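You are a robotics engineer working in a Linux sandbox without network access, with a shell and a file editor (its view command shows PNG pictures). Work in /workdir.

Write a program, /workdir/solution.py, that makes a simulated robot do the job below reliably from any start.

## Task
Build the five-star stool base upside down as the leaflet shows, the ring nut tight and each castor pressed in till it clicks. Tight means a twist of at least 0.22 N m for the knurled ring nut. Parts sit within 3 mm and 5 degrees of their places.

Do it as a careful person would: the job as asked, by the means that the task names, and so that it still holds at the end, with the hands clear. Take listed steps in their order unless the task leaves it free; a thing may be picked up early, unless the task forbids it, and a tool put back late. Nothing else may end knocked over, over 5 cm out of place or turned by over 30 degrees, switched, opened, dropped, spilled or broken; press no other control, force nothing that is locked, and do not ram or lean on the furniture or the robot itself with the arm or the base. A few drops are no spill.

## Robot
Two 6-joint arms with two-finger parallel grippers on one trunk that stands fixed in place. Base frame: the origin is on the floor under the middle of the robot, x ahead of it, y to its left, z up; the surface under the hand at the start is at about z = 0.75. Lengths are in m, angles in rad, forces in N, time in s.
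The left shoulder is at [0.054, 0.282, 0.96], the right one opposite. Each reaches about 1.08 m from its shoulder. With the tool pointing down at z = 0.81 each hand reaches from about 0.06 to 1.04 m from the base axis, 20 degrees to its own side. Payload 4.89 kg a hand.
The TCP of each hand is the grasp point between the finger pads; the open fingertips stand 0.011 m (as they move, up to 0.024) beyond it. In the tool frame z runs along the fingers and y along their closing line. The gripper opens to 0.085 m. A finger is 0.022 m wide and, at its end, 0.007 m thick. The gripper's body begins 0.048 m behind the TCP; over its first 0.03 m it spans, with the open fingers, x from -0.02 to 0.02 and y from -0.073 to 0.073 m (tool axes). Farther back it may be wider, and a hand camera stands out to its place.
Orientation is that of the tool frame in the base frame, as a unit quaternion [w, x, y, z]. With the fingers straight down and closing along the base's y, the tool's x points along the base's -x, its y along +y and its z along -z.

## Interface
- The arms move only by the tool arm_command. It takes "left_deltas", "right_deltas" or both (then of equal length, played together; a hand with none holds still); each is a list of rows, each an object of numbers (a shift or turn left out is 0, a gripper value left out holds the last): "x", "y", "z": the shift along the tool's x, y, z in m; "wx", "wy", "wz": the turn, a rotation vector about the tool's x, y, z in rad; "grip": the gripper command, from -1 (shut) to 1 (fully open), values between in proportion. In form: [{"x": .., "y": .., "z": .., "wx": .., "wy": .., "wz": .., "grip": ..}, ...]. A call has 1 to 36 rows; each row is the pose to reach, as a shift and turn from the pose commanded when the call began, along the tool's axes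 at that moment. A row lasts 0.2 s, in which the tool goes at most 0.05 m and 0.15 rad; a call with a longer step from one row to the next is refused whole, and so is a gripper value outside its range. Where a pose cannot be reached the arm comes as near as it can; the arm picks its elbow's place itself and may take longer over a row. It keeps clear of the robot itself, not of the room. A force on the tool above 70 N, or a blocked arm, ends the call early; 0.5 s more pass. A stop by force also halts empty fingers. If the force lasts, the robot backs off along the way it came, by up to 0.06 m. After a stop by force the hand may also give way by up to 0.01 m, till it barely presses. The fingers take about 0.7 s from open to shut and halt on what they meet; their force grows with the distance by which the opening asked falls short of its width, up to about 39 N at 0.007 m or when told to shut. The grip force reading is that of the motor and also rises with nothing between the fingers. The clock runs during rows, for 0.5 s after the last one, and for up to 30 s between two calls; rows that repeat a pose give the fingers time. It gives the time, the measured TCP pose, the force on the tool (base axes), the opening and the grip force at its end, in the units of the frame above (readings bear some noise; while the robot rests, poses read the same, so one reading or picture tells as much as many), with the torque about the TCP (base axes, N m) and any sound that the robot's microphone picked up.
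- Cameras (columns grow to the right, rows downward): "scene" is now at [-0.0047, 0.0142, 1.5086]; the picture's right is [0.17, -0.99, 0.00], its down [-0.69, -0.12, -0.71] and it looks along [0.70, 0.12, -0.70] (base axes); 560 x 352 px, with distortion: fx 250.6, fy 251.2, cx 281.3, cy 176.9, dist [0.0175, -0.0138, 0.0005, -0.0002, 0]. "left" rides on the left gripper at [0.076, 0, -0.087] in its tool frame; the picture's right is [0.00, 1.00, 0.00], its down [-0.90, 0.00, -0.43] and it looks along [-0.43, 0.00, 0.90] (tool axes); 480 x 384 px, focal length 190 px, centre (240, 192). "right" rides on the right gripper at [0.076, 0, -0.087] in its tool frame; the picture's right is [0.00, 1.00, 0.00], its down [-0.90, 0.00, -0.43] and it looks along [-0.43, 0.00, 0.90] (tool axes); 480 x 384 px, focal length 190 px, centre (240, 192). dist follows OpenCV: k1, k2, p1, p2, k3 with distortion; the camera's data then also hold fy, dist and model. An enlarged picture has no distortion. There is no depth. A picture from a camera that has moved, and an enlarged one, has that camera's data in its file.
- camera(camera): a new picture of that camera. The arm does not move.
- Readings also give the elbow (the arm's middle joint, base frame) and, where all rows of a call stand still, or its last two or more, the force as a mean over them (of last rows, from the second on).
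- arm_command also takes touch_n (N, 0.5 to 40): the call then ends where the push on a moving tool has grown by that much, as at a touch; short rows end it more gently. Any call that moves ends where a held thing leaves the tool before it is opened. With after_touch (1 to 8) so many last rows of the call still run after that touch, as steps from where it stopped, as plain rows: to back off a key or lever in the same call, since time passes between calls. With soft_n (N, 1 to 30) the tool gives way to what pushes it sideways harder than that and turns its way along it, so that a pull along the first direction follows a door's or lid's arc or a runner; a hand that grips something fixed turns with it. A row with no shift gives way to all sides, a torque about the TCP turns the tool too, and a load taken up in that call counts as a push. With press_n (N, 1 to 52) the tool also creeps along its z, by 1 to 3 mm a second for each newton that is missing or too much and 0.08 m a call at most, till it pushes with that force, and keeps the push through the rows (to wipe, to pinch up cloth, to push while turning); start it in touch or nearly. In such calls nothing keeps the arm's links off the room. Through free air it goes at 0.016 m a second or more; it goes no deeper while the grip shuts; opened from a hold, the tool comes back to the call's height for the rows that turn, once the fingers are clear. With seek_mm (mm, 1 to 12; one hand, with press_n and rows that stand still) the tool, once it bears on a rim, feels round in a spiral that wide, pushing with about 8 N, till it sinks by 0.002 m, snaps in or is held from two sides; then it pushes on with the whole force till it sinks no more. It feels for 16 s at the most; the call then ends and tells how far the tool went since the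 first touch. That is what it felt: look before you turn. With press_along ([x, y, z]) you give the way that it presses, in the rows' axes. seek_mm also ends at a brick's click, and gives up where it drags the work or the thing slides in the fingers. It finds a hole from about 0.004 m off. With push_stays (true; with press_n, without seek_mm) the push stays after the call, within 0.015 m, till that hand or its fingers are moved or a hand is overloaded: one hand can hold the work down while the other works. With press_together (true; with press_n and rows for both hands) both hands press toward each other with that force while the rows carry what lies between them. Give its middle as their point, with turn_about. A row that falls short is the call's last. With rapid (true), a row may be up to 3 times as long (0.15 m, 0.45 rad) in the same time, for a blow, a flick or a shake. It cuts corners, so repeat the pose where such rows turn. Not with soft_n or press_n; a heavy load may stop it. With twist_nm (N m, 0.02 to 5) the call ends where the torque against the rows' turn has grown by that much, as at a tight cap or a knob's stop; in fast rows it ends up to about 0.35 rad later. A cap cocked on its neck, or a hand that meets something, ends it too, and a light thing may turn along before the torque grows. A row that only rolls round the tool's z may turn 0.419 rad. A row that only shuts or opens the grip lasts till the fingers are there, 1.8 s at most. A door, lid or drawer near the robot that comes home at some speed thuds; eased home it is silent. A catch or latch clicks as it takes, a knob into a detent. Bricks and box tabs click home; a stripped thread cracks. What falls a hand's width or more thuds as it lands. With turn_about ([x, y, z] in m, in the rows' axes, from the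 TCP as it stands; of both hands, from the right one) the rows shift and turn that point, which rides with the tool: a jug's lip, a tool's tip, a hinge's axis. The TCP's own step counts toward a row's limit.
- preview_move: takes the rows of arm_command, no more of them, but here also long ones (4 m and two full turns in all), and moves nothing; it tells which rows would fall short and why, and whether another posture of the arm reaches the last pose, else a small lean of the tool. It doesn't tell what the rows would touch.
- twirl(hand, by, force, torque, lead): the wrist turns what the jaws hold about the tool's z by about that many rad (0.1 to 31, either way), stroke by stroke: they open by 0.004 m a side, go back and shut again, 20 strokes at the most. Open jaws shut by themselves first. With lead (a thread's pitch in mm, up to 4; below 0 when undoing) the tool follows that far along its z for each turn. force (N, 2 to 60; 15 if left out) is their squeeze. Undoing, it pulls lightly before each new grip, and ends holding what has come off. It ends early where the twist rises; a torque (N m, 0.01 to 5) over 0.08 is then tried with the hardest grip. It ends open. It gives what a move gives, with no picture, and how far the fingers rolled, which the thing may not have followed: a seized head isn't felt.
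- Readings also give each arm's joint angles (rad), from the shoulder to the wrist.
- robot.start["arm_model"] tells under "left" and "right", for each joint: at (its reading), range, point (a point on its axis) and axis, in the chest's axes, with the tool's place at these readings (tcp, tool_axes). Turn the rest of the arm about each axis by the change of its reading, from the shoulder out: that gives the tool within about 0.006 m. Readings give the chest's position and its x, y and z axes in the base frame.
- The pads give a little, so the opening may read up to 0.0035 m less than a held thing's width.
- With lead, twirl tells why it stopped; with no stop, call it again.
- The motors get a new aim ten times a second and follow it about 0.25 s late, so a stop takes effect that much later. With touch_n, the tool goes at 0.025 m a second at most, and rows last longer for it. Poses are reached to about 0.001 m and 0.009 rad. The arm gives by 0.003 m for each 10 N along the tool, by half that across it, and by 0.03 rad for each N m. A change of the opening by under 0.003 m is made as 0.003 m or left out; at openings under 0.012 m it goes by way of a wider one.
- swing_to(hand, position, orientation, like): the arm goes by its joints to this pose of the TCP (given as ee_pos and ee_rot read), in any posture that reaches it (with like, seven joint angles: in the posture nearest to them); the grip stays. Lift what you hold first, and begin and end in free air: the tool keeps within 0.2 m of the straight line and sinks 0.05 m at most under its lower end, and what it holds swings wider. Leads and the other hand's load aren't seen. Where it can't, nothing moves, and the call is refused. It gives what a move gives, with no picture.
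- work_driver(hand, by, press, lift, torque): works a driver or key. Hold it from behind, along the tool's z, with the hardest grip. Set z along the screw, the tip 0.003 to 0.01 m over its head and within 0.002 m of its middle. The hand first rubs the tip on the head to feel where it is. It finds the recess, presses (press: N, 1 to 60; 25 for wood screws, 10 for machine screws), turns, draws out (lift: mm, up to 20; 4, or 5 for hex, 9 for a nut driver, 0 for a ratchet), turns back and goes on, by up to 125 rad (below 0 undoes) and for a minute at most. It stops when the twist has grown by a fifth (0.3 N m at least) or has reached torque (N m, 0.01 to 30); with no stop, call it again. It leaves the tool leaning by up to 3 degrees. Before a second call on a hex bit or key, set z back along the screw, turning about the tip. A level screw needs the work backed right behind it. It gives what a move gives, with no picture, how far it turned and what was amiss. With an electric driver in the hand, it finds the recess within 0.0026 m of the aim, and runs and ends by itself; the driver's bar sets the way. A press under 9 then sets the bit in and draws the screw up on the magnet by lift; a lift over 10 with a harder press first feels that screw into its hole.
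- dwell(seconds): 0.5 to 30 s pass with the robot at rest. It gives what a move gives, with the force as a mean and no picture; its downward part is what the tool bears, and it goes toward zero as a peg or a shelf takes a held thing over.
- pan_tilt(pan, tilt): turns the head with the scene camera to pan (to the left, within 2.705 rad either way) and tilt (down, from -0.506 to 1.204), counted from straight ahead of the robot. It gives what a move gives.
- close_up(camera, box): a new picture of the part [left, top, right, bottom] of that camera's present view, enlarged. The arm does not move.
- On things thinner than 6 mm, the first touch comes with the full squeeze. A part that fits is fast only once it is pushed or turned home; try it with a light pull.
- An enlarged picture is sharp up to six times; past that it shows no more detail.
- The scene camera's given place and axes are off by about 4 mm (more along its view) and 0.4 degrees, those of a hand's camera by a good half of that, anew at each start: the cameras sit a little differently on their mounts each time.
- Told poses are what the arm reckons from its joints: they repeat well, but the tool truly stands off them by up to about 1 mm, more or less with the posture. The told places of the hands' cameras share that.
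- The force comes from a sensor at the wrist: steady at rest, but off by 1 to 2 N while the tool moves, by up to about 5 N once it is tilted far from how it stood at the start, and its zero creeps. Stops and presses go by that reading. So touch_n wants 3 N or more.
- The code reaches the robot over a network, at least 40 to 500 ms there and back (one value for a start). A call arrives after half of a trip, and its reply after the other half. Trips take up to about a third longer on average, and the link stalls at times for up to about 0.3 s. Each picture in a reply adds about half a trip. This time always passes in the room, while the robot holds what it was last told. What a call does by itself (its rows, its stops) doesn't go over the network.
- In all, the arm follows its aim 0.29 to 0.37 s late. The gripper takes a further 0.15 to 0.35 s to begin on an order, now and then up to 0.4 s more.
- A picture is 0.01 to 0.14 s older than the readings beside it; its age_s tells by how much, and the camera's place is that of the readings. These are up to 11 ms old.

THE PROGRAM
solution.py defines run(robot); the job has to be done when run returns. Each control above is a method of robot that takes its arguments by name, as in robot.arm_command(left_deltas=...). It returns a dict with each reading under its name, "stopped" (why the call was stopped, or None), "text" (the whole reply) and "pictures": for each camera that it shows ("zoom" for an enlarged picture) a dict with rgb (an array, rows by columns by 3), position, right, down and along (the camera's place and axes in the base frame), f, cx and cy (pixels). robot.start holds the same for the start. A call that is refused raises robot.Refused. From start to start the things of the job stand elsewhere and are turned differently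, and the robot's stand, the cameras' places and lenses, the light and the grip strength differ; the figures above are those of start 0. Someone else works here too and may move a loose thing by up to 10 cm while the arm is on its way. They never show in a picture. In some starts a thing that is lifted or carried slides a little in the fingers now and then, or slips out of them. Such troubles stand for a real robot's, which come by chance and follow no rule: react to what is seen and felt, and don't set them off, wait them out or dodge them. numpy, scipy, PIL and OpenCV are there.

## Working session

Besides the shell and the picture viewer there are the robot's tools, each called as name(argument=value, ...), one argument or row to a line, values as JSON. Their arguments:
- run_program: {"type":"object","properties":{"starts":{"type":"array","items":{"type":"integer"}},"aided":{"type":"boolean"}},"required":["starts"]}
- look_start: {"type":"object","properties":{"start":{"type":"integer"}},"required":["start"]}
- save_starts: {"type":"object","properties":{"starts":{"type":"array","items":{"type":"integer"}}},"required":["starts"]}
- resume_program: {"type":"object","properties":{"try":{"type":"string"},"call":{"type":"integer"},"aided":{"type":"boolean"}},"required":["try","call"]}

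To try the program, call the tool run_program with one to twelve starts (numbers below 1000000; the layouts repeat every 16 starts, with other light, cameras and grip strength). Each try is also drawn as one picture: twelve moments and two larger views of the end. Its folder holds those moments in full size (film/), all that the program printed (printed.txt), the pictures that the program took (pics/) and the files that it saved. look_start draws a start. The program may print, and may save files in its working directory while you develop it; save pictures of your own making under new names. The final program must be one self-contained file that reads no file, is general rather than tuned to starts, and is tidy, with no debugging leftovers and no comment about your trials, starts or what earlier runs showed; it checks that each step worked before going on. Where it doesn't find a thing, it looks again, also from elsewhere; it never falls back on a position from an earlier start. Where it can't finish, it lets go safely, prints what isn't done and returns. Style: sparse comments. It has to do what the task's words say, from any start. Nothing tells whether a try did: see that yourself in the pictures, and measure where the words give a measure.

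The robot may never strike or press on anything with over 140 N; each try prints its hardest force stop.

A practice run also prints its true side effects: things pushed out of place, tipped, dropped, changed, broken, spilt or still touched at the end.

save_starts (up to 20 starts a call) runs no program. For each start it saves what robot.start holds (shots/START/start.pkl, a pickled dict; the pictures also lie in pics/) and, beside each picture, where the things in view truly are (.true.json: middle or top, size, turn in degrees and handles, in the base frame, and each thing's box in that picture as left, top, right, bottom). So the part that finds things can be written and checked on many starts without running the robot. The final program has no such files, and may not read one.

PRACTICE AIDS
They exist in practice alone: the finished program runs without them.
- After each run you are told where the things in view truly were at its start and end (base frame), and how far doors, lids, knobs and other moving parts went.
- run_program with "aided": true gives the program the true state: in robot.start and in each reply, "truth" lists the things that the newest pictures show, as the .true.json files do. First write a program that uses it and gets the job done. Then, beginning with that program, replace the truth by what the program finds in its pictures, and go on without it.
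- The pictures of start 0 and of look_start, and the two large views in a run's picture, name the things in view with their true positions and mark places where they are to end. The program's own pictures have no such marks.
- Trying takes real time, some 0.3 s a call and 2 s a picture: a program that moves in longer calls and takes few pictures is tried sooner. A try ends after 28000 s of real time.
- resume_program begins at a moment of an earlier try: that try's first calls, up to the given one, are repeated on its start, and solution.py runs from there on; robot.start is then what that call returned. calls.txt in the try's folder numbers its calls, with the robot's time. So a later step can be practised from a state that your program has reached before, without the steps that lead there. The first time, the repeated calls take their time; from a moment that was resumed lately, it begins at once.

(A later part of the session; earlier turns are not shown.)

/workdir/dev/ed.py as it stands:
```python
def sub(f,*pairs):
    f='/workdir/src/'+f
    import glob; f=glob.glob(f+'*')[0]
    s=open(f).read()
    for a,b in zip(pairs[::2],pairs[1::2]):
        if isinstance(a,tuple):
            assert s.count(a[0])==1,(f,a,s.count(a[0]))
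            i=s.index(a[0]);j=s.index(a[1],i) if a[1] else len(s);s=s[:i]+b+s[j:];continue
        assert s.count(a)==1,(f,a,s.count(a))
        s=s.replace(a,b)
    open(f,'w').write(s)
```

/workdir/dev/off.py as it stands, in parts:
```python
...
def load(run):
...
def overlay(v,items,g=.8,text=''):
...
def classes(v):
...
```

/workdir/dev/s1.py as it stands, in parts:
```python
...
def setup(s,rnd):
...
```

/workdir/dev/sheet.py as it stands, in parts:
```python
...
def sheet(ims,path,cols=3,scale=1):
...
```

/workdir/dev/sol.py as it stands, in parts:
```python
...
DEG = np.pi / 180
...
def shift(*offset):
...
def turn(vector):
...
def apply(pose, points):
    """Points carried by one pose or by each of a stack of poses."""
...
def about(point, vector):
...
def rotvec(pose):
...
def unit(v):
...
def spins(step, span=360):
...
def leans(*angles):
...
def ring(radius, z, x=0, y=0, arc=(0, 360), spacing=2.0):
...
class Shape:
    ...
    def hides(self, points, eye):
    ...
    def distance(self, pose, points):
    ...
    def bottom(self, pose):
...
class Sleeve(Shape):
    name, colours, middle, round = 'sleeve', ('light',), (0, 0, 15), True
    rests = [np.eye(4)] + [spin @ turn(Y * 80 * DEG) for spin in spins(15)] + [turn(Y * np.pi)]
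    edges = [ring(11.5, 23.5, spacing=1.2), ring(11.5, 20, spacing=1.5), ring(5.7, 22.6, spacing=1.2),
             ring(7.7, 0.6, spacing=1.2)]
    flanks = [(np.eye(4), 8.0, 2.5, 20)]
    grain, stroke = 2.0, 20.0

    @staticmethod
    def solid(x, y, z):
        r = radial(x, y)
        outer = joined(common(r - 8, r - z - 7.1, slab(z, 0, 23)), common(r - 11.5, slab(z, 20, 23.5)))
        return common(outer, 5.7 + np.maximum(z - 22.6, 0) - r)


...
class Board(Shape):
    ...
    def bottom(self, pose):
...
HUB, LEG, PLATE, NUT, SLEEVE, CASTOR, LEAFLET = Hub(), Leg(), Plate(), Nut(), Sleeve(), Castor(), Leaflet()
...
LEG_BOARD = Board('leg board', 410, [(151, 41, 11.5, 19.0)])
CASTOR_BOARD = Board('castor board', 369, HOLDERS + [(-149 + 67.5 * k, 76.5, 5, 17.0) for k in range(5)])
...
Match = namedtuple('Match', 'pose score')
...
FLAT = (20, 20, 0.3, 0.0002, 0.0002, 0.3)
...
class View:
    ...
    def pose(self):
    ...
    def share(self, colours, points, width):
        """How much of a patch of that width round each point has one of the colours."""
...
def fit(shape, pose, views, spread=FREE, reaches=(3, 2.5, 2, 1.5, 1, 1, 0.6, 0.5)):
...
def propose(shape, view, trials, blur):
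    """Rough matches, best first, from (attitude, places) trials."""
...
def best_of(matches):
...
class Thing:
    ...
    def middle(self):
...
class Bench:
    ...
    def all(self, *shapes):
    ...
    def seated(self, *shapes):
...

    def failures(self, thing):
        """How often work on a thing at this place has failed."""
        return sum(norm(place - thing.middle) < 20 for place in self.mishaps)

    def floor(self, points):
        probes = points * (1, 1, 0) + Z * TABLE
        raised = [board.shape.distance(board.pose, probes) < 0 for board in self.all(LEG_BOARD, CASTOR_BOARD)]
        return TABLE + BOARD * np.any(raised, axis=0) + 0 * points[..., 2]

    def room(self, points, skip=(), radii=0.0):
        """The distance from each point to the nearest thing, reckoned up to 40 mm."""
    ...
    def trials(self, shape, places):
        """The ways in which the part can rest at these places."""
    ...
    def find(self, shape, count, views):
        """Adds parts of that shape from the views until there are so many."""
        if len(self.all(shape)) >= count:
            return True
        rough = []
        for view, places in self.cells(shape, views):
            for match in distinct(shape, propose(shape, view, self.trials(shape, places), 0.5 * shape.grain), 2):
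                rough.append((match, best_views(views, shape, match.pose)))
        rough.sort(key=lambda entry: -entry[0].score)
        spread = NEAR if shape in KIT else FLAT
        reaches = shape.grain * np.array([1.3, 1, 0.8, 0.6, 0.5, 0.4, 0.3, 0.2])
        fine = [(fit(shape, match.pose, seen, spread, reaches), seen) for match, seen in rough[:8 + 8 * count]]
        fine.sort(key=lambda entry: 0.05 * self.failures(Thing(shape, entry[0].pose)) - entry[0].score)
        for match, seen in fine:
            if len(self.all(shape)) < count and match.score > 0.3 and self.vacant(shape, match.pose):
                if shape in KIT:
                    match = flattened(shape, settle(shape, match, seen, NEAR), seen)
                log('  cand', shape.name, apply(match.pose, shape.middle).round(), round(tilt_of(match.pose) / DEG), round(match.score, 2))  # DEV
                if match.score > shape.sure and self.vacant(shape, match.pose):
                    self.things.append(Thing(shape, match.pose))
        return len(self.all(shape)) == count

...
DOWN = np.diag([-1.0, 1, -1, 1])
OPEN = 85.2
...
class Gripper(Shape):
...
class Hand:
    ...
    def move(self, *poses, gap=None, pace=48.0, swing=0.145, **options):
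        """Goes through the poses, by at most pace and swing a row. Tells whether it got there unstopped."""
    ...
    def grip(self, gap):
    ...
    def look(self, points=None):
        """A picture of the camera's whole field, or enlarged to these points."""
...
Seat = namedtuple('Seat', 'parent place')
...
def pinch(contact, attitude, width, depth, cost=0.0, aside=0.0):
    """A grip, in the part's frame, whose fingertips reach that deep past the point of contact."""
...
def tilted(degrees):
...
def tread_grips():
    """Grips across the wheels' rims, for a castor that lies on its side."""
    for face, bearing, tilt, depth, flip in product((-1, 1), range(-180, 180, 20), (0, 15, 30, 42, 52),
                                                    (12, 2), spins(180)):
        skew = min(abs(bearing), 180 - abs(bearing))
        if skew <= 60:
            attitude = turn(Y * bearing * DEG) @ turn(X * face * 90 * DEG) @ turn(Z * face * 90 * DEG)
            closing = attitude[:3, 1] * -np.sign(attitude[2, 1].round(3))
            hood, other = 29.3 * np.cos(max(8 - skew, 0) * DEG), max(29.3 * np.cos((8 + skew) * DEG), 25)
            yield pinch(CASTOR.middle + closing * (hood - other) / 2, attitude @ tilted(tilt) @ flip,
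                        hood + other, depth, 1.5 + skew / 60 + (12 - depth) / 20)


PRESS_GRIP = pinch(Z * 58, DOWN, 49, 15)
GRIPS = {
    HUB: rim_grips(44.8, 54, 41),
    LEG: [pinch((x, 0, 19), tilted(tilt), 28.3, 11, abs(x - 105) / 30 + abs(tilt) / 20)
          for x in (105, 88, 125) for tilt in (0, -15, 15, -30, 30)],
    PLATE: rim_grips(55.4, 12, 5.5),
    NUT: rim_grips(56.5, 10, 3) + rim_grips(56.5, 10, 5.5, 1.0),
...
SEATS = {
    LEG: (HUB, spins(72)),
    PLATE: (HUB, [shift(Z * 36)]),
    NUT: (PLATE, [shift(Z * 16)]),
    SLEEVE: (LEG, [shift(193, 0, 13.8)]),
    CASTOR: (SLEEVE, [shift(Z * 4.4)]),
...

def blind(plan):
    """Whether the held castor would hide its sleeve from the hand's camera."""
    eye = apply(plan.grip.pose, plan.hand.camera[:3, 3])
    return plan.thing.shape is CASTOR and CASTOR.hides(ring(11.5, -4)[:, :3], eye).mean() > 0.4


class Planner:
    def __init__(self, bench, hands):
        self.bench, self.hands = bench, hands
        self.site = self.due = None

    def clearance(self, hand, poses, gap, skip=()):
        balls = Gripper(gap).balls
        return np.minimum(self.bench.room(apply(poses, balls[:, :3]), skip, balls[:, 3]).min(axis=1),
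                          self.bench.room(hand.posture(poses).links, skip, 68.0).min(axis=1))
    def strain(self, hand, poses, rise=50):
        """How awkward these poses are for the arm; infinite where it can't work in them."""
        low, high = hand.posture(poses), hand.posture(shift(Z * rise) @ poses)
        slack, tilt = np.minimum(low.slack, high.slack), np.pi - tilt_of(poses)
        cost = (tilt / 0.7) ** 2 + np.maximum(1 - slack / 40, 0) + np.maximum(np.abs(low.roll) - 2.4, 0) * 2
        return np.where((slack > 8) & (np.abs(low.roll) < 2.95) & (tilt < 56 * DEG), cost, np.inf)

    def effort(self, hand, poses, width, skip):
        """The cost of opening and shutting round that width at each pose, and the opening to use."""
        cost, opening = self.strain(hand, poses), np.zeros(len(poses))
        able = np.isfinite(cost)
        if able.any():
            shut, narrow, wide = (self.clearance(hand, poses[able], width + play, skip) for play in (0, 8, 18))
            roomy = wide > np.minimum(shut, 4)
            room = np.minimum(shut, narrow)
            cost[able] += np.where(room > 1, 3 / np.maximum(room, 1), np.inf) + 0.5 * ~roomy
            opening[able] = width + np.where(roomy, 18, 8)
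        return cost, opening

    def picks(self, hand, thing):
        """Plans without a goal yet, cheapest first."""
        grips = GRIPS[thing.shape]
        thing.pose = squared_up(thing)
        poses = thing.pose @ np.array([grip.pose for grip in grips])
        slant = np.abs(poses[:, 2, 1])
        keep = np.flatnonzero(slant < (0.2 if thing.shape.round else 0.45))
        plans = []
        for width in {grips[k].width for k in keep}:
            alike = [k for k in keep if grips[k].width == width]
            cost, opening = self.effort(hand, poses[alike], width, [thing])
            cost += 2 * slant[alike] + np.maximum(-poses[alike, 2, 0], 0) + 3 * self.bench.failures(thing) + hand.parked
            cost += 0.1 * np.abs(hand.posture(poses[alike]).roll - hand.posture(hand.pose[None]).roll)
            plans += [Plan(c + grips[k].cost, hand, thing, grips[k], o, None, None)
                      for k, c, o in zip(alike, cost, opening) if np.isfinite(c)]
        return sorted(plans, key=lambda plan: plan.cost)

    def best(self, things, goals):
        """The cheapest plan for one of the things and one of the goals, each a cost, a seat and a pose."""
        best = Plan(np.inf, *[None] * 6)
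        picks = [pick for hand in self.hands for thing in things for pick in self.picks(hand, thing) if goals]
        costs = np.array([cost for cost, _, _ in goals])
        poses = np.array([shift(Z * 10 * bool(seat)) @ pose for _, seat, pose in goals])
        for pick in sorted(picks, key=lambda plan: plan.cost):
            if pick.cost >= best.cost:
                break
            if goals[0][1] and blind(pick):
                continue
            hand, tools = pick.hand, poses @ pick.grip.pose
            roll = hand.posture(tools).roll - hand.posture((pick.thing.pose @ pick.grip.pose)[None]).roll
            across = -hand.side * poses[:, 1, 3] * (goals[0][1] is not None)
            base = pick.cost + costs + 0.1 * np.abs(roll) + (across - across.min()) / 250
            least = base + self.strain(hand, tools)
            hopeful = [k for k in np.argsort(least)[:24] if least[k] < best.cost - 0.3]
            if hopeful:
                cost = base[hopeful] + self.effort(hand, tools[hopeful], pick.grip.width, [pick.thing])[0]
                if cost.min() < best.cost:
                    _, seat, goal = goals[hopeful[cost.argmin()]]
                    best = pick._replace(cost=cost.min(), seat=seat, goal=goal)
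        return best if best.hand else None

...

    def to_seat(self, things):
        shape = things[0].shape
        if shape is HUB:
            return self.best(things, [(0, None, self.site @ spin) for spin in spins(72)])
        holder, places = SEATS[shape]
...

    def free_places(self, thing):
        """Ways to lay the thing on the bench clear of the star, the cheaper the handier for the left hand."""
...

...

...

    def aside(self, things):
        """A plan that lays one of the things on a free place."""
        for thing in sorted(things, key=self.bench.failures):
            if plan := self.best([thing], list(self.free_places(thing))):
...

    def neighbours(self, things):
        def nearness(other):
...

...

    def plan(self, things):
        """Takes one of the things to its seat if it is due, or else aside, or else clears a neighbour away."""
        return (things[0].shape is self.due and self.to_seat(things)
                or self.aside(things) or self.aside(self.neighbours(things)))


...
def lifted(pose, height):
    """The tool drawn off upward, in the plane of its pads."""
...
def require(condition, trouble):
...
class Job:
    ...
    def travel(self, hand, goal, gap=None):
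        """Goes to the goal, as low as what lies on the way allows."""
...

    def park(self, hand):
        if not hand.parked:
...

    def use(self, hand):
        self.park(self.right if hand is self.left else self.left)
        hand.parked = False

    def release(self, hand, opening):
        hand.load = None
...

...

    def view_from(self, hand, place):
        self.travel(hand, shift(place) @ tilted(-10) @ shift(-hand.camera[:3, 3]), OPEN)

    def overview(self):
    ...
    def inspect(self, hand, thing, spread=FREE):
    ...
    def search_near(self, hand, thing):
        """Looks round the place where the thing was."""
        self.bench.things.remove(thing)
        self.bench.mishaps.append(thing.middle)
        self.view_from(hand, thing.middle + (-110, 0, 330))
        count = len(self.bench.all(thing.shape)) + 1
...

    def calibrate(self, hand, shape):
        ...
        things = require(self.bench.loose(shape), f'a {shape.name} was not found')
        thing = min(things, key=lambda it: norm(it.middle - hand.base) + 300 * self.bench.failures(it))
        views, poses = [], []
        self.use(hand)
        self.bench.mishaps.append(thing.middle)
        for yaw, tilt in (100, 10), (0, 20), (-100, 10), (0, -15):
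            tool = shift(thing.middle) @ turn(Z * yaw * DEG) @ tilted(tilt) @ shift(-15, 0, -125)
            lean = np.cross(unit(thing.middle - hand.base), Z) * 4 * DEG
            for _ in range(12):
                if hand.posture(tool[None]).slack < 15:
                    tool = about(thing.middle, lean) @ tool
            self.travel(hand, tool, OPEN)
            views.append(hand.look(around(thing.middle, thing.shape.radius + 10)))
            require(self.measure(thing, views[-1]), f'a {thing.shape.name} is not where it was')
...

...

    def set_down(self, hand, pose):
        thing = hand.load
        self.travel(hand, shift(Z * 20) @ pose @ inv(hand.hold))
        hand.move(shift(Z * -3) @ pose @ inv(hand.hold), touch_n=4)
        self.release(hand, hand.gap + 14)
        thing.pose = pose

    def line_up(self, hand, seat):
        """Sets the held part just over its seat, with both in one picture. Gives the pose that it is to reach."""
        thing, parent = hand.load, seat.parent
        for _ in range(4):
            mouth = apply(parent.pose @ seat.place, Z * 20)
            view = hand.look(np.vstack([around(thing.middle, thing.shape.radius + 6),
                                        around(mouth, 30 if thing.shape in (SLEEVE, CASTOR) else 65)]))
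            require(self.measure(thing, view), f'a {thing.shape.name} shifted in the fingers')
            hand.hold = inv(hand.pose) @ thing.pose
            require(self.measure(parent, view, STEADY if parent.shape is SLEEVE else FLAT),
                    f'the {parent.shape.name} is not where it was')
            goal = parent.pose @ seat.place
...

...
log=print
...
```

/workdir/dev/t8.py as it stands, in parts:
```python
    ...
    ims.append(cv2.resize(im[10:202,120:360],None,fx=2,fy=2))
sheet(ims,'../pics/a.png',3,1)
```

```bash
cd /workdir/dev && export OMP_NUM_THREADS=1 OPENBLAS_NUM_THREADS=1 && cp -r ../src ../src_019 && cat > e1.py <<'EOF'
from ed import sub
sub('20',"""             ring(7.7, 0.6, spacing=1.2)]""","""             ring(7.7, 0.6, spacing=1.2), ring(5.7, 0.3)]""")
sub('40',('    def failures(self, thing):','    def floor('),'''    def failures(self, thing):
        """The tool poses at which work on a thing at this place has failed."""
        return [tool for tool in self.mishaps if norm(tool[:3, 3] - thing.middle) < 22 + 0.2 * thing.shape.radius]

    def insets(self, points):
        """How far the points are within the bench's front edge and within its right edge."""
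        local = apply(inv(self.all(CASTOR_BOARD)[0].pose), points)
        return local[..., 0] + 224, local[..., 1] + 393

''',"0.05 * self.failures(Thing(shape, entry[0].pose))","0.05 * len(self.failures(Thing(shape, entry[0].pose)))")
sub('60',('''            yield pinch(CASTOR.middle + closing''','PRESS_GRIP = '),'''            grip = pinch(CASTOR.middle + closing * (hood - other) / 2, attitude @ tilted(tilt) @ flip,
                         hood + other, depth, 1.5 + skew / 60 + (12 - depth) / 20)
            if min(Gripper(grip.width + play).distance(grip.pose, stem).min() for play in (0, 18)) > 2:
                yield grip


''','''    for face, bearing, tilt, depth, flip in product(''','''    stem = np.vstack([ring(9.2 if z > 18 else 5.5, z)[:, :3] for z in range(0, 43, 3)])
    for face, bearing, tilt, depth, flip in product(''',
('def blind(plan):','class Planner'),'''def blind(plan):
    """Whether the hand's camera could not line the held part up with its seat."""
    eye = apply(plan.grip.pose, plan.hand.camera[:3, 3])
    if plan.thing.shape is SLEEVE:
        return not 20 * DEG < np.arccos(unit(eye)[2]) < 50 * DEG
    return plan.thing.shape is CASTOR and CASTOR.hides(ring(11.5, -4)[:, :3], eye).mean() > 0.4


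''',
('''        return np.where((slack > 8)''','    def effort'),'''        front, right = self.bench.insets(low.links)
        # What stands beside the bench is unknown, so the links stay over the bench or before it.
        clear = np.all((right > 48) | (front < -46), axis=1)
        return np.where(clear & (slack > 8) & (np.abs(low.roll) < 2.95) & (tilt < 56 * DEG), cost, np.inf)

    def eased(self, hand, tool, pivot):
        """The pose, leant about the pivot as far as it takes to suit the arm."""
        tools = shift(pivot) @ np.array(leans(*range(4, 50, 4))) @ shift(-pivot) @ tool
        return require(list(tools[np.isfinite(self.strain(hand, tools, 20))]), 'a place is out of reach')[0]

''',
''' + 3 * self.bench.failures(thing) + hand.parked
''',''' + hand.parked
            for tool in self.bench.failures(thing):
                cost += 3 + 3 * np.all(np.abs((poses[alike] * tool)[:, :3, 1:3].sum(axis=1)) > 0.93, axis=1)
''',
"key=self.bench.failures):","key=lambda thing: len(self.bench.failures(thing))):")
sub('70',('    def park(self, hand):','    def release'),'''    def park(self, hand, parked=True):
        """Takes the hand out to its side or back in, passing before the bench."""
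        if hand.parked != parked:
            self.travel(hand, shift(400, 50 + 220 * hand.side, 1150) @ DOWN)
            if parked:
                self.travel(hand, shift(410, 50 + 670 * hand.side, 1150) @ DOWN)
            hand.parked = parked

    def use(self, hand):
        self.park(self.right if hand is self.left else self.left)
        self.park(hand, False)

''',
'''    def view_from(self, hand, place):
        self.travel(hand, shift(place) @ tilted(-10) @ shift(-hand.camera[:3, 3]), OPEN)
''','''    def view_from(self, hand, place, target=None):
        tool = shift(place) @ tilted(-10) @ shift(-hand.camera[:3, 3])
        self.travel(hand, tool if target is None else self.planner.eased(hand, tool, target), OPEN)
''',
'''            hand.parked = False
            self.view_from(hand, (x''','''            self.park(hand, False)
            self.view_from(hand, (x''',
'''        self.bench.mishaps.append(thing.middle)
        self.view_from(hand, thing.middle + (-110, 0, 330))''','''        self.view_from(hand, thing.middle + (-110, 0, 330), thing.middle)''',
"300 * self.bench.failures(it))","300 * len(self.bench.failures(it)))",
('''        self.bench.mishaps.append(thing.middle)
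        for yaw''','            views.append(hand.look(around'),'''        self.bench.mishaps.append(shift(thing.middle))
        for yaw, tilt in (100, 10), (0, 20), (-100, 10), (0, -15):
            tool = shift(thing.middle) @ turn(Z * yaw * DEG) @ tilted(tilt) @ shift(-15, 0, -125)
            self.travel(hand, self.planner.eased(hand, tool, thing.middle), OPEN)
''',
'''            self.use(hand)
            self.travel(hand, lifted(thing.pose @ plan.grip.pose, 55), plan.opening)
            seen = self.inspect(hand, thing)
            thing = thing if seen else self.search_near(hand, thing)
''','''            self.use(hand)
            self.bench.mishaps.append(thing.pose @ plan.grip.pose)
            self.travel(hand, lifted(thing.pose @ plan.grip.pose, 55), plan.opening)
            if seen := self.inspect(hand, thing):
                self.bench.mishaps.pop()
            else:
                thing = self.search_near(hand, thing)
''',
'''        self.bench.mishaps.append(thing.middle)
        self.grasp''','''        self.bench.mishaps.append(thing.pose @ grip.pose)
        self.grasp''',
('    def set_down','    def line_up'),'''    def set_down(self, hand, pose):
        """Lays the held part down, making up for how it has turned in the fingers as far as the arm can."""
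        thing, shape = hand.load, hand.load.shape
        self.travel(hand, shift(Z * 20) @ pose @ inv(hand.hold))
        self.inspect(hand, thing)
        hand.hold = inv(hand.pose) @ thing.pose
        for left in 0, 0.5, 1:
            goal = about(apply(pose, shape.middle), left * rotvec(thing.pose @ inv(pose))) @ pose
            tool = shift(Z * (shape.bottom(pose) - shape.bottom(goal))) @ goal @ inv(hand.hold)
            if np.isfinite(self.planner.effort(hand, tool[None], hand.gap, [thing])[0]):
                break
        log('  lay', left, rotvec(thing.pose @ inv(pose)) / DEG)  # DEV
        hand.move(shift(Z * 8) @ tool)
        hand.move(shift(Z * -1.5) @ tool, touch_n=4)
        self.release(hand, hand.gap + 14)
        thing.pose = pose

''')
EOF
python3 e1.py && cat > t1.py <<'EOF'
from off import *
import collections
G=list(tread_grips());print(len(G))
c=collections.Counter()
for g in G:
    y=g.pose[:3,1]; y=y*-np.sign(y[2]); c[round(np.arctan2(-y[0],-y[2])/DEG)]+=1
print(sorted(c.items()))
EOF
python3 t1.py; time python3 dry.py
```

```text
304
[(-90, 66), (-70, 80), (-50, 80), (-30, 68), (90, 10)]
16 lacking [0, 0, 0, 0, 0, 1]
   slee[796. -11.]/0 l c1.8 0>0 SPOT[639. 341.]/0 1s
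   cast[ 806. -265.]/90 r c6.5 42>48 seat[562.  68.]/0 0s
   cast[1022. -106.]/90 r c6.4 30>30 SPOT[702. -21.]/90 2s
   cast[659.  21.]/90 l c3.6 0>0 SPOT[719. 342.]/90 3s
   cast[659. 341.]/90 l c2.7 0>0 SPOT[959. 302.]/90 2s
   cast[899. 301.]/90 l c2.5 0>0 SPOT[719. 342.]/90 2s
   cast[659. 341.]/90 l c2.7 0>0 SPOT[959. 302.]/90 2s
   cast[899. 301.]/90 l c2.5 0>0 SPOT[719. 342.]/90 2s
   cast[659. 341.]/90 l c2.7 0>0 SPOT[959. 302.]/90 2s
   cast[899. 301.]/90 l c2.5 0>0 SPOT[719. 342.]/90 2s
   cast[659. 341.]/90 l c2.7 0>0 SPOT[959. 302.]/90 2s
   cast[899. 301.]/90 l c2.5 0>0 SPOT[719. 342.]/90 2s
   cast[659. 341.]/90 l c2.7 0>0 SPOT[959. 302.]/90 2s
   cast[899. 301.]/90 l c2.5 0>0 SPOT[719. 342.]/90 2s
17 lacking [0, 0, 0, 0, 0, 0]
   slee[986. -11.]/0 l c4.0 30>30 SPOT[674. 388.]/0 0s
   cast[ 623. -208.]/90 r c6.1 42>51 seat[578. 114.]/0 0s
   cast[ 765. -222.]/90 r c4.5 0>0 SPOT[732.  53.]/90 3s
   cast[674.  68.]/90 l c3.5 0>0 SPOT[732. 404.]/90 3s
   cast[674. 388.]/90 l c2.7 0>0 SPOT[972. 364.]/90 2s
   cast[914. 348.]/90 l c6.5 42>51 seat[927. 228.]/0 0s
18 lacking [0, 0, 0, 0, 0, 0]
   slee[805. -21.]/0 l c1.8 0>0 SPOT[635. 290.]/0 1s
   cast[ 652. -118.]/90 r c5.6 42>48 seat[908. 130.]/0 0s
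   cast[ 933. -246.]/90 r c8.1 42>51 seat[559. 243.]/0 0s
19 lacking [0, 0, 0, 0, 0, 0]
   cast[ 622. -128.]/90 r c6.7 42>51 seat[571. 115.]/0 1s
   cast[ 863. -113.]/90 r c4.0 0>0 SPOT[725.  53.]/90 2s
   cast[667.  69.]/90 l c3.4 0>0 SPOT[725. 405.]/90 2s
   cast[667. 389.]/90 l c7.6 52>53 seat[571. 342.]/0 0s
   cast[ 951. -164.]/90 r c5.7 15>15 SPOT[725.  53.]/90 2s
   cast[667.  69.]/90 l c3.5 0>0 SPOT[725. 405.]/90 2s
   cast[667. 389.]/90 l c2.7 0>0 SPOT[965. 365.]/90 2s
   cast[907. 349.]/90 l c6.5 42>51 seat[920. 229.]/0 0s
20 lacking [0, 0, 0, 0, 0, 0]
   slee[728.  13.]/80 r c4.9 30>50 SPOT[662. 357.]/0 0s
   cast[ 592. -225.]/90 r c5.6 42>48 seat[782.  34.]/0 1s
   cast[ 724. -143.]/90 r c5.7 42>48 seat[566. 104.]/0 0s
   cast[ 951. -154.]/67 r c8.2 31>53 seat[566. 331.]/0 0s
   cast[ 796. -219.]/90 r c4.1 0>0 SPOT[721.  42.]/90 3s
   cast[662.  57.]/90 l c3.7 0>0 SPOT[961. 353.]/90 2s
   cast[902. 337.]/90 l c6.5 42>51 seat[915. 217.]/0 0s
21 lacking [0, 0, 0, 0, 0, 0]
   cast[ 893. -226.]/90 r c5.7 42>48 seat[554.   5.]/0 0s
   cast[ 648. -341.]/82 r c6.4 35>48 seat[904. 119.]/0 0s
   cast[ 641. -214.]/95 r c8.0 45>51 seat[554. 232.]/0 0s
22 lacking [0, 0, 0, 0, 0, 0]
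   slee[983.  -9.]/0 l c4.0 30>30 SPOT[661. 358.]/0 0s
   cast[ 965. -150.]/92 r c8.3 33>42 SPOT[719.  43.]/90 2s
   slee[ 954. -110.]/79 r c9.2 21>20 SPOT[615. 214.]/80 0s
   slee[601. 218.]/80 r c5.1 40>40 SPOT[661. 358.]/0 0s
   cast[661.  58.]/90 r c5.7 42>48 seat[565. 105.]/0 0s
   cast[ 748. -213.]/90 r c7.0 42>51 seat[914. 218.]/0 0s
23 lacking [0, 0, 0, 0, 0, 0]
   ring[790. 369.]/0 l c3.4 0>0 SPOT[665. 340.]/0 1s
   slee[549. -94.]/79 r c5.4 39>40 SPOT[665. 340.]/0 0s
   cast[ 738. -177.]/90 r c7.0 42>51 seat[569.  66.]/0 1s
   cast[ 798. -256.]/90 r c4.2 0>0 SPOT[723.   5.]/90 3s
   cast[665.  20.]/90 l c3.5 0>0 SPOT[723. 356.]/90 2s
   cast[665. 340.]/90 r c6.3 42>48 seat[918. 180.]/0 0s
   cast[ 649. -220.]/85 l c4.5 7>0 SPOT[723. 356.]/90 2s
   cast[665. 340.]/90 r c5.9 42>48 seat[569. 293.]/0 0s
   cast[ 982. -166.]/90 r c5.2 15>15 SPOT[717. -10.]/90 1s
   cast[665.  20.]/90 l c3.6 0>0 SPOT[743. 356.]/90 1s
   cast[685. 340.]/90 l c2.7 0>0 SPOT[943. 316.]/90 1s
   cast[885. 300.]/90 l c6.4 42>51 seat[784. 363.]/0 0s
24 lacking [0, 0, 0, 0, 0, 1]
   slee[551.  23.]/83 l c5.4 33>50 SPOT[667. 442.]/0 0s
   cast[546. -53.]/90 l c7.4 46>51 seat[920. 282.]/0 0s
   cast[642. -59.]/90 l c7.2 42>48 seat[571. 169.]/0 0s
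   cast[ 731. -154.]/90 l c3.9 0>0 SPOT[726. 427.]/90 2s
   cast[667. 442.]/90 l c2.7 0>0 SPOT[746. 107.]/90 1s
   cast[687. 122.]/90 l c2.5 0>0 SPOT[725. 458.]/90 1s
   cast[667. 442.]/90 l c2.6 0>0 SPOT[746. 107.]/90 1s
   cast[687. 122.]/90 l c2.5 0>0 SPOT[725. 458.]/90 1s
   cast[667. 442.]/90 l c2.6 0>0 SPOT[746. 107.]/90 1s
   cast[687. 122.]/90 l c2.5 0>0 SPOT[725. 458.]/90 2s
   cast[667. 442.]/90 l c2.6 0>0 SPOT[746. 107.]/90 1s
   cast[687. 122.]/90 l c2.5 0>0 SPOT[725. 458.]/90 1s
   cast[667. 442.]/90 l c2.6 0>0 SPOT[746. 107.]/90 1s
   cast[687. 122.]/90 l c2.5 0>0 SPOT[725. 458.]/90 2s
25 lacking [0, 0, 0, 0, 0, 0]
   cast[ 699. -136.]/90 l c5.7 42>51 seat[633. 408.]/0 1s
   cast[ 650. -197.]/90 r c5.5 42>48 seat[555. 195.]/0 0s
   cast[ 794. -208.]/90 l c5.6 42>48 seat[860. 400.]/0 0s
   cast[1002.  -90.]/90 r c7.2 30>30 SPOT[877.  30.]/90 2s
   cast[861.  88.]/90 l c5.7 42>48 seat[922. 182.]/0 0s
26 lacking [0, 0, 0, 0, 0, 0]
   cast[ 632. -126.]/92 r c7.6 50>53 seat[786.  38.]/0 0s
   cast[1019. -120.]/90 r c6.6 30>30 SPOT[699.  32.]/90 2s
   cast[ 741. -216.]/90 l c4.2 15>15 SPOT[739. 392.]/90 2s
   cast[687. 361.]/90 l c5.8 42>51 seat[570. 335.]/0 0s
   cast[546. 492.]/173 l c7.3 45>42 SPOT[719.  92.]/90 1s
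   cast[667.  61.]/90 l c6.4 52>53 seat[920. 221.]/0 0s
27 lacking [0, 0, 0, 0, 0, 0]
   cast[ 700. -187.]/82 r c5.6 34>48 seat[576. 117.]/0 0s
   cast[ 617. -245.]/96 r c7.5 45>51 seat[576. 344.]/0 0s
   cast[ 976. -141.]/97 r c5.7 23>30 SPOT[715.  28.]/90 2s
   cast[672.  70.]/90 l c3.7 0>0 SPOT[730. 406.]/90 2s
   cast[672. 390.]/90 l c2.7 0>0 SPOT[970. 366.]/90 2s
   cast[912. 350.]/90 l c6.5 42>51 seat[925. 230.]/0 0s
28 lacking [0, 0, 0, 0, 0, 1]
   slee[773. -69.]/79 r c4.6 29>50 SPOT[638. 290.]/0 0s
   cast[ 748. -197.]/90 l c5.7 42>48 seat[778. 314.]/0 0s
   cast[ 932. -239.]/90 r c6.9 42>48 seat[562.  17.]/0 0s
   cast[ 552. -322.]/105 l c7.0 56>51 seat[562. 244.]/0 0s
   cast[ 760. -325.]/90 r c4.5 0>0 SPOT[711. -59.]/90 2s
   cast[658. -30.]/90 r c3.4 15>15 SPOT[716. 306.]/90 2s
   cast[658. 290.]/90 r c3.7 15>15 SPOT[717. -45.]/90 2s
   cast[658. -30.]/90 r c3.4 15>15 SPOT[716. 306.]/90 2s
   cast[658. 290.]/90 r c3.7 15>15 SPOT[717. -45.]/90 2s
   cast[658. -30.]/90 r c3.4 15>15 SPOT[716. 306.]/90 2s
   cast[658. 290.]/90 r c3.7 15>15 SPOT[717. -45.]/90 2s
   cast[658. -30.]/90 r c3.4 15>15 SPOT[716. 306.]/90 2s
   cast[658. 290.]/90 r c3.7 15>15 SPOT[717. -45.]/90 2s
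   cast[658. -30.]/90 r c3.4 15>15 SPOT[716. 306.]/90 2s
29 lacking [0, 0, 0, 0, 0, 0]
   slee[549. -93.]/80 l c5.1 30>50 SPOT[654. 384.]/0 0s
   slee[664.  15.]/79 l c4.7 39>40 SPOT[654. 384.]/0 0s
   cast[ 676. -254.]/90 l c5.8 42>51 seat[578. 337.]/0 0s
   cast[ 934. -170.]/90 r c6.1 42>48 seat[793.  40.]/0 0s
   cast[ 564. -180.]/87 l c6.2 42>48 seat[927. 224.]/0 0s
   cast[ 675. -154.]/107 l c4.7 1>0 SPOT[717. 358.]/108 1s
   cast[674. 384.]/108 l c4.6 0>0 SPOT[679.  20.]/108 1s
   cast[654.  64.]/108 r c6.4 54>54 seat[578. 110.]/0 0s
30 lacking [0, 0, 0, 0, 0, 1]
   slee[821. 123.]/0 l c1.9 0>0 SPOT[666. 492.]/0 1s
   cast[837. -28.]/90 l c7.7 52>53 seat[919. 332.]/0 0s
   cast[ 620. -123.]/90 l c3.6 0>0 SPOT[725. 476.]/90 2s
   cast[666. 492.]/90 l c2.6 0>0 SPOT[725. 156.]/90 2s
   cast[666. 172.]/90 l c5.6 42>48 seat[570. 218.]/0 0s
   cast[1002.  -31.]/90 l c7.3 42>42 SPOT[745. 156.]/90 2s
   cast[686. 172.]/90 l c2.5 0>0 SPOT[724. 508.]/90 2s
   cast[666. 492.]/90 l c2.6 0>0 SPOT[745. 156.]/90 1s
   cast[686. 172.]/90 l c2.5 0>0 SPOT[724. 508.]/90 2s
   cast[666. 492.]/90 l c2.6 0>0 SPOT[745. 156.]/90 2s
   cast[686. 172.]/90 l c2.5 0>0 SPOT[724. 508.]/90 2s
   cast[666. 492.]/90 l c2.6 0>0 SPOT[745. 156.]/90 2s
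   cast[686. 172.]/90 l c2.5 0>0 SPOT[724. 508.]/90 2s
   cast[666. 492.]/90 l c2.6 0>0 SPOT[745. 156.]/90 2s
31 lacking [0, 0, 0, 0, 0, 0]
   slee[646.  25.]/81 l c4.9 31>50 SPOT[605. 410.]/0 0s
   cast[ 754. -208.]/90 r c6.0 42>48 seat[785.  47.]/0 0s
   cast[ 990. -124.]/90 r c6.1 30>30 SPOT[708.  28.]/90 1s
real	2m59.857s
user	5m51.513s
sys	0m2.824s
```

```bash
cd /workdir/dev && export OMP_NUM_THREADS=1 OPENBLAS_NUM_THREADS=1 && cat > e1.py <<'EOF'
from ed import sub
sub('60',('def blind(plan):','class Planner'),'''def blind(hand, shape, grip):
    """Whether the hand's camera could not line the held part up with its seat."""
    eye = apply(grip.pose, hand.camera[:3, 3])
    if shape is SLEEVE:
        return not 20 * DEG < np.arccos(unit(eye)[2]) < 50 * DEG
    return shape is CASTOR and CASTOR.hides(ring(11.5, -4)[:, :3], eye).mean() > 0.4


''',"goals[0][1] and blind(pick):","goals[0][1] and blind(pick.hand, pick.thing.shape, pick.grip):",
('    def to_seat(self','    def free_places'),'''    def seats(self, shape):
        """The goals that are open to a part of that shape."""
        if shape is HUB:
            return [(0, None, self.site @ spin) for spin in spins(72)]
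        holder, places = SEATS[shape]
        seats = [Seat(parent, place) for parent in self.bench.seated(holder) for place in places
                 if not any(other.seat.parent is parent and np.allclose(other.seat.place, place)
                            for other in self.bench.seated(shape))]
        return [(0, seat, seat.parent.pose @ seat.place @ spin)
                for seat in seats for spin in spins(360 if shape is LEG else 15)]

''',
('    def aside(self','    def neighbours'),'''    def onward(self, castor, poses):
        """For each pose of the castor, the cost of taking it from there to a seat."""
        costs = np.full(len(poses), 16.0)
        seats = np.array([shift(Z * 10) @ pose for _, _, pose in self.seats(CASTOR)[::2]])
        for hand, grip in product(self.hands, GRIPS[CASTOR]):
            if grip.pose[2, 2] < -0.55 and not blind(hand, CASTOR, grip):
                tools = poses @ grip.pose
                cost = grip.cost + self.effort(hand, seats @ grip.pose, grip.width, [castor])[0].min()
                able = (np.abs(tools[:, 2, 1]) < 0.2) & (cost + self.strain(hand, tools) < costs - 0.5)
                costs[able] = np.minimum(costs[able], cost + self.effort(hand, tools[able], grip.width, [castor])[0])
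        return costs

    def aside(self, things):
        """A plan that lays one of the things on a free place."""
        for thing in sorted(things, key=lambda thing: len(self.bench.failures(thing))):
            goals = list(self.free_places(thing))
            if goals and thing.shape is self.due is CASTOR:
                later = self.onward(thing, np.array([pose for _, _, pose in goals]))
                goals = [(cost + more, None, pose) for (cost, _, pose), more in zip(goals, later - later.min())]
            if plan := self.best([thing], goals):
                return plan

''',"self.to_seat(things)","self.best(things, self.seats(self.due))")
EOF
python3 e1.py; time python3 dry.py | grep -v "seat"
```

```text
16 lacking [0, 0, 0, 0, 0, 0]
   slee[796. -11.]/0 l c1.8 0>0 SPOT[639. 341.]/0 1s
   cast[1022. -106.]/90 r c8.4 30>30 SPOT[869.  49.]/90 4s
17 lacking [0, 0, 0, 0, 0, 0]
   slee[986. -11.]/0 l c4.0 30>30 SPOT[674. 388.]/0 0s
   cast[ 765. -222.]/90 l c6.0 15>15 SPOT[726. 358.]/90 4s
18 lacking [0, 0, 0, 0, 0, 0]
   slee[805. -21.]/0 l c1.8 0>0 SPOT[635. 290.]/0 1s
19 lacking [0, 0, 0, 0, 0, 0]
   cast[ 863. -113.]/90 l c4.9 15>15 SPOT[725. 373.]/90 3s
   cast[ 951. -164.]/90 r c7.4 15>15 SPOT[683.  11.]/90 3s
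20 lacking [0, 0, 0, 0, 0, 0]
   slee[728.  13.]/80 r c4.9 30>50 SPOT[662. 357.]/0 0s
   cast[ 796. -219.]/90 r c6.1 0>0 SPOT[705. 100.]/90 4s
21 lacking [0, 0, 0, 0, 0, 0]
22 lacking [0, 0, 0, 0, 0, 0]
   slee[983.  -9.]/0 l c4.0 30>30 SPOT[661. 358.]/0 0s
   cast[ 965. -150.]/92 r c8.3 33>42 SPOT[719.  43.]/90 2s
   slee[ 954. -110.]/79 r c9.2 21>20 SPOT[615. 214.]/80 0s
   slee[601. 218.]/80 r c5.1 40>40 SPOT[661. 358.]/0 0s
23 lacking [0, 0, 0, 0, 0, 0]
   ring[790. 369.]/0 l c3.4 0>0 SPOT[665. 340.]/0 1s
   slee[549. -94.]/79 r c5.4 39>40 SPOT[665. 340.]/0 0s
   cast[ 798. -256.]/90 l c5.7 30>30 SPOT[723. 356.]/90 3s
   cast[ 649. -220.]/85 l c5.2 7>0 SPOT[723. 356.]/90 2s
   cast[ 982. -166.]/90 r c7.9 15>15 SPOT[707.  63.]/90 2s
24 lacking [0, 0, 0, 0, 0, 0]
   slee[551.  23.]/83 l c5.4 33>50 SPOT[667. 442.]/0 0s
   cast[ 731. -154.]/90 l c4.7 0>0 SPOT[730.  80.]/90 2s
25 lacking [0, 0, 0, 0, 0, 0]
   cast[1002.  -90.]/90 r c7.8 30>30 SPOT[877.  30.]/90 3s
26 lacking [0, 0, 0, 0, 0, 0]
   cast[1019. -120.]/90 r c7.1 30>30 SPOT[699.  32.]/90 3s
   cast[ 741. -216.]/90 l c5.3 15>15 SPOT[716. 414.]/90 3s
   cast[546. 492.]/173 l c8.9 45>42 SPOT[709. 104.]/90 2s
27 lacking [0, 0, 0, 0, 0, 0]
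   cast[ 976. -141.]/97 r c9.3 24>30 SPOT[629.  27.]/90 3s
28 lacking [0, 0, 0, 0, 0, 0]
   slee[773. -69.]/79 r c4.6 29>50 SPOT[638. 290.]/0 0s
   cast[ 760. -325.]/90 r c6.4 15>15 SPOT[711. 261.]/90 3s
29 lacking [0, 0, 0, 0, 0, 0]
   slee[549. -93.]/80 l c5.1 30>50 SPOT[654. 384.]/0 0s
   slee[664.  15.]/79 l c4.7 39>40 SPOT[654. 384.]/0 0s
   cast[ 675. -154.]/107 l c6.0 1>0 SPOT[709. 348.]/108 2s
30 lacking [0, 0, 0, 0, 0, 0]
   slee[821. 123.]/0 l c1.9 0>0 SPOT[666. 492.]/0 1s
   cast[ 620. -123.]/90 l c4.1 0>0 SPOT[709. 129.]/90 3s
   cast[1002.  -31.]/90 l c8.0 42>42 SPOT[739. 142.]/90 2s
31 lacking [0, 0, 0, 0, 0, 0]
   slee[646.  25.]/81 l c4.9 31>50 SPOT[605. 410.]/0 0s
   cast[ 990. -124.]/90 r c6.7 30>30 SPOT[708.  28.]/90 2s
real	1m9.156s
user	2m11.727s
sys	0m2.886s
```

```bash
cd /workdir/dev && export OMP_NUM_THREADS=1 OPENBLAS_NUM_THREADS=1 && cat > t2.py <<'EOF'
from s1 import *
ims=[]
for s in range(16,32):
    job,W,T=setup(s,0);b=job.bench;sol.log=lambda *a:None
    for sh in LEG_BOARD,CASTOR_BOARD: b.find(sh,1,W)
    grid=np.stack(np.meshgrid(np.arange(900,1250,8.),np.arange(-100,500,8.),767.),-1).reshape(-1,3)
    best=Match(None,0)
    for v in W:
        rough=[]
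        labels=(grid[:,:2]//128)@(1000,1)
        for l in np.unique(labels): rough+=propose(LEAFLET,v,b.trials(LEAFLET,grid[labels==l]),4)[:2]
        rough.sort(key=lambda m:-m.score)
        best=best_of([best]+[fit(LEAFLET,m.pose,W,FLAT,8*np.array([1.3, 1, 0.8, 0.6, 0.5, 0.4, 0.3, 0.2])) for m in rough[:6]])
    m=apply(best.pose,LEAFLET.middle)
    print(s,m.round(),round(rotvec(best.pose)[2]/DEG),round(best.score,2),apply(inv(b.all(CASTOR_BOARD)[0].pose),m).round(),m[0]-b.all(LEG_BOARD)[0].middle[0],[(v.share(('light',),m[None],56).round(2),v.share(('light',),m[None],5*LEAFLET.radius).round(2)) for v in W])
    if s in(16,20,21,24): ims+=[overlay(W[0],[(LEAFLET,best.pose)]),overlay(W[1],[(LEAFLET,best.pose)]),classes(W[0])]
sheet(ims,'../pics/a.png',3,.9)
EOF
python3 t2.py
```

```text
16 [1085.  268.  767.] -9 0.81 [329. 436.  17.] 315.22308426293864 [(array([0.87], dtype=float32), array([0.23], dtype=float32)), (array([0.84], dtype=float32), array([0.19], dtype=float32))]
17 [1086.  299.  767.] 1 0.9 [326. 415.  17.] 297.26469924769003 [(array([0.87], dtype=float32), array([0.21], dtype=float32)), (array([0.86], dtype=float32), array([0.2], dtype=float32))]
18 [1093.  117.  767.] -10 0.95 [333. 333.  17.] 323.28041095051015 [(array([0.84], dtype=float32), array([0.25], dtype=float32)), (array([0.67], dtype=float32), array([0.23], dtype=float32))]
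19 [1060.  183.  767.] 12 0.83 [317. 278.  17.] 290.5727188373095 [(array([0.85], dtype=float32), array([0.25], dtype=float32)), (array([0.85], dtype=float32), array([0.23], dtype=float32))]
20 [1076.  174.  767.] 5 0.87 [337. 282.  17.] 283.3676557787019 [(array([0.84], dtype=float32), array([0.26], dtype=float32)), (array([0.9], dtype=float32), array([0.21], dtype=float32))]
21 [1086.  198.  767.] 16 0.9 [325. 415.  17.] 302.97242989053143 [(array([0.68], dtype=float32), array([0.23], dtype=float32)), (array([0.82], dtype=float32), array([0.21], dtype=float32))]
22 [1092.  217.  767.] -6 0.84 [364. 310.  17.] 302.2540408190155 [(array([0.51], dtype=float32), array([0.21], dtype=float32)), (array([0.88], dtype=float32), array([0.19], dtype=float32))]
23 [1070.   76.  767.] -1 0.97 [311. 241.  17.] 300.1519517915764 [(array([0.86], dtype=float32), array([0.24], dtype=float32)), (array([0.84], dtype=float32), array([0.19], dtype=float32))]
24 [1062.  250.  767.] 9 0.83 [303. 315.  17.] 267.46698987410423 [(array([0.87], dtype=float32), array([0.22], dtype=float32)), (array([0.86], dtype=float32), array([0.2], dtype=float32))]
25 [1080.  186.  767.] 3 0.84 [320. 300.  17.] 318.34416505459546 [(array([0.8], dtype=float32), array([0.26], dtype=float32)), (array([0.81], dtype=float32), array([0.21], dtype=float32))]
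26 [1042.  195.  767.] 5 0.84 [282. 310.  17.] 269.09427631543736 [(array([0.82], dtype=float32), array([0.25], dtype=float32)), (array([0.89], dtype=float32), array([0.21], dtype=float32))]
27 [1084.  175.  767.] 1 0.88 [324. 290.  17.] 300.13526863728896 [(array([0.72], dtype=float32), array([0.25], dtype=float32)), (array([0.8], dtype=float32), array([0.19], dtype=float32))]
28 [1095.   78.  767.] 4 0.87 [330. 293.  17.] 324.34194917936725 [(array([0.87], dtype=float32), array([0.22], dtype=float32)), (array([0.93], dtype=float32), array([0.21], dtype=float32))]
29 [1077.  128.  767.] -2 0.85 [317. 243.  17.] 288.6106697708275 [(array([0.86], dtype=float32), array([0.23], dtype=float32)), (array([0.84], dtype=float32), array([0.22], dtype=float32))]
30 [1074.  300.  767.] -8 0.93 [314. 317.  17.] 300.3302203182675 [(array([0.91], dtype=float32), array([0.21], dtype=float32)), (array([0.91], dtype=float32), array([0.22], dtype=float32))]
31 [1059.  236.  767.] -8 0.98 [299. 351.  17.] 288.1394053630869 [(array([0.88], dtype=float32), array([0.26], dtype=float32)), (array([0.84], dtype=float32), array([0.21], dtype=float32))]Traceback (most recent call last):
  File "/workdir/dev/t2.py", line 17, in <module>
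    sheet(ims,'../pics/a.png',3,.9)
    ~~~~~^^^^^^^^^^^^^^^^^^^^^^^^^^
  File "/workdir/dev/sheet.py", line 11, in sheet
    Image.fromarray(out).save(path)
    ~~~~~~~~~~~~~~~~~~~~~~~~~^^^^^^
    fp = builtins.open(filename, "w+b")
FileNotFoundError: [Errno 2] No such file or directory: '../pics/a.png'
```

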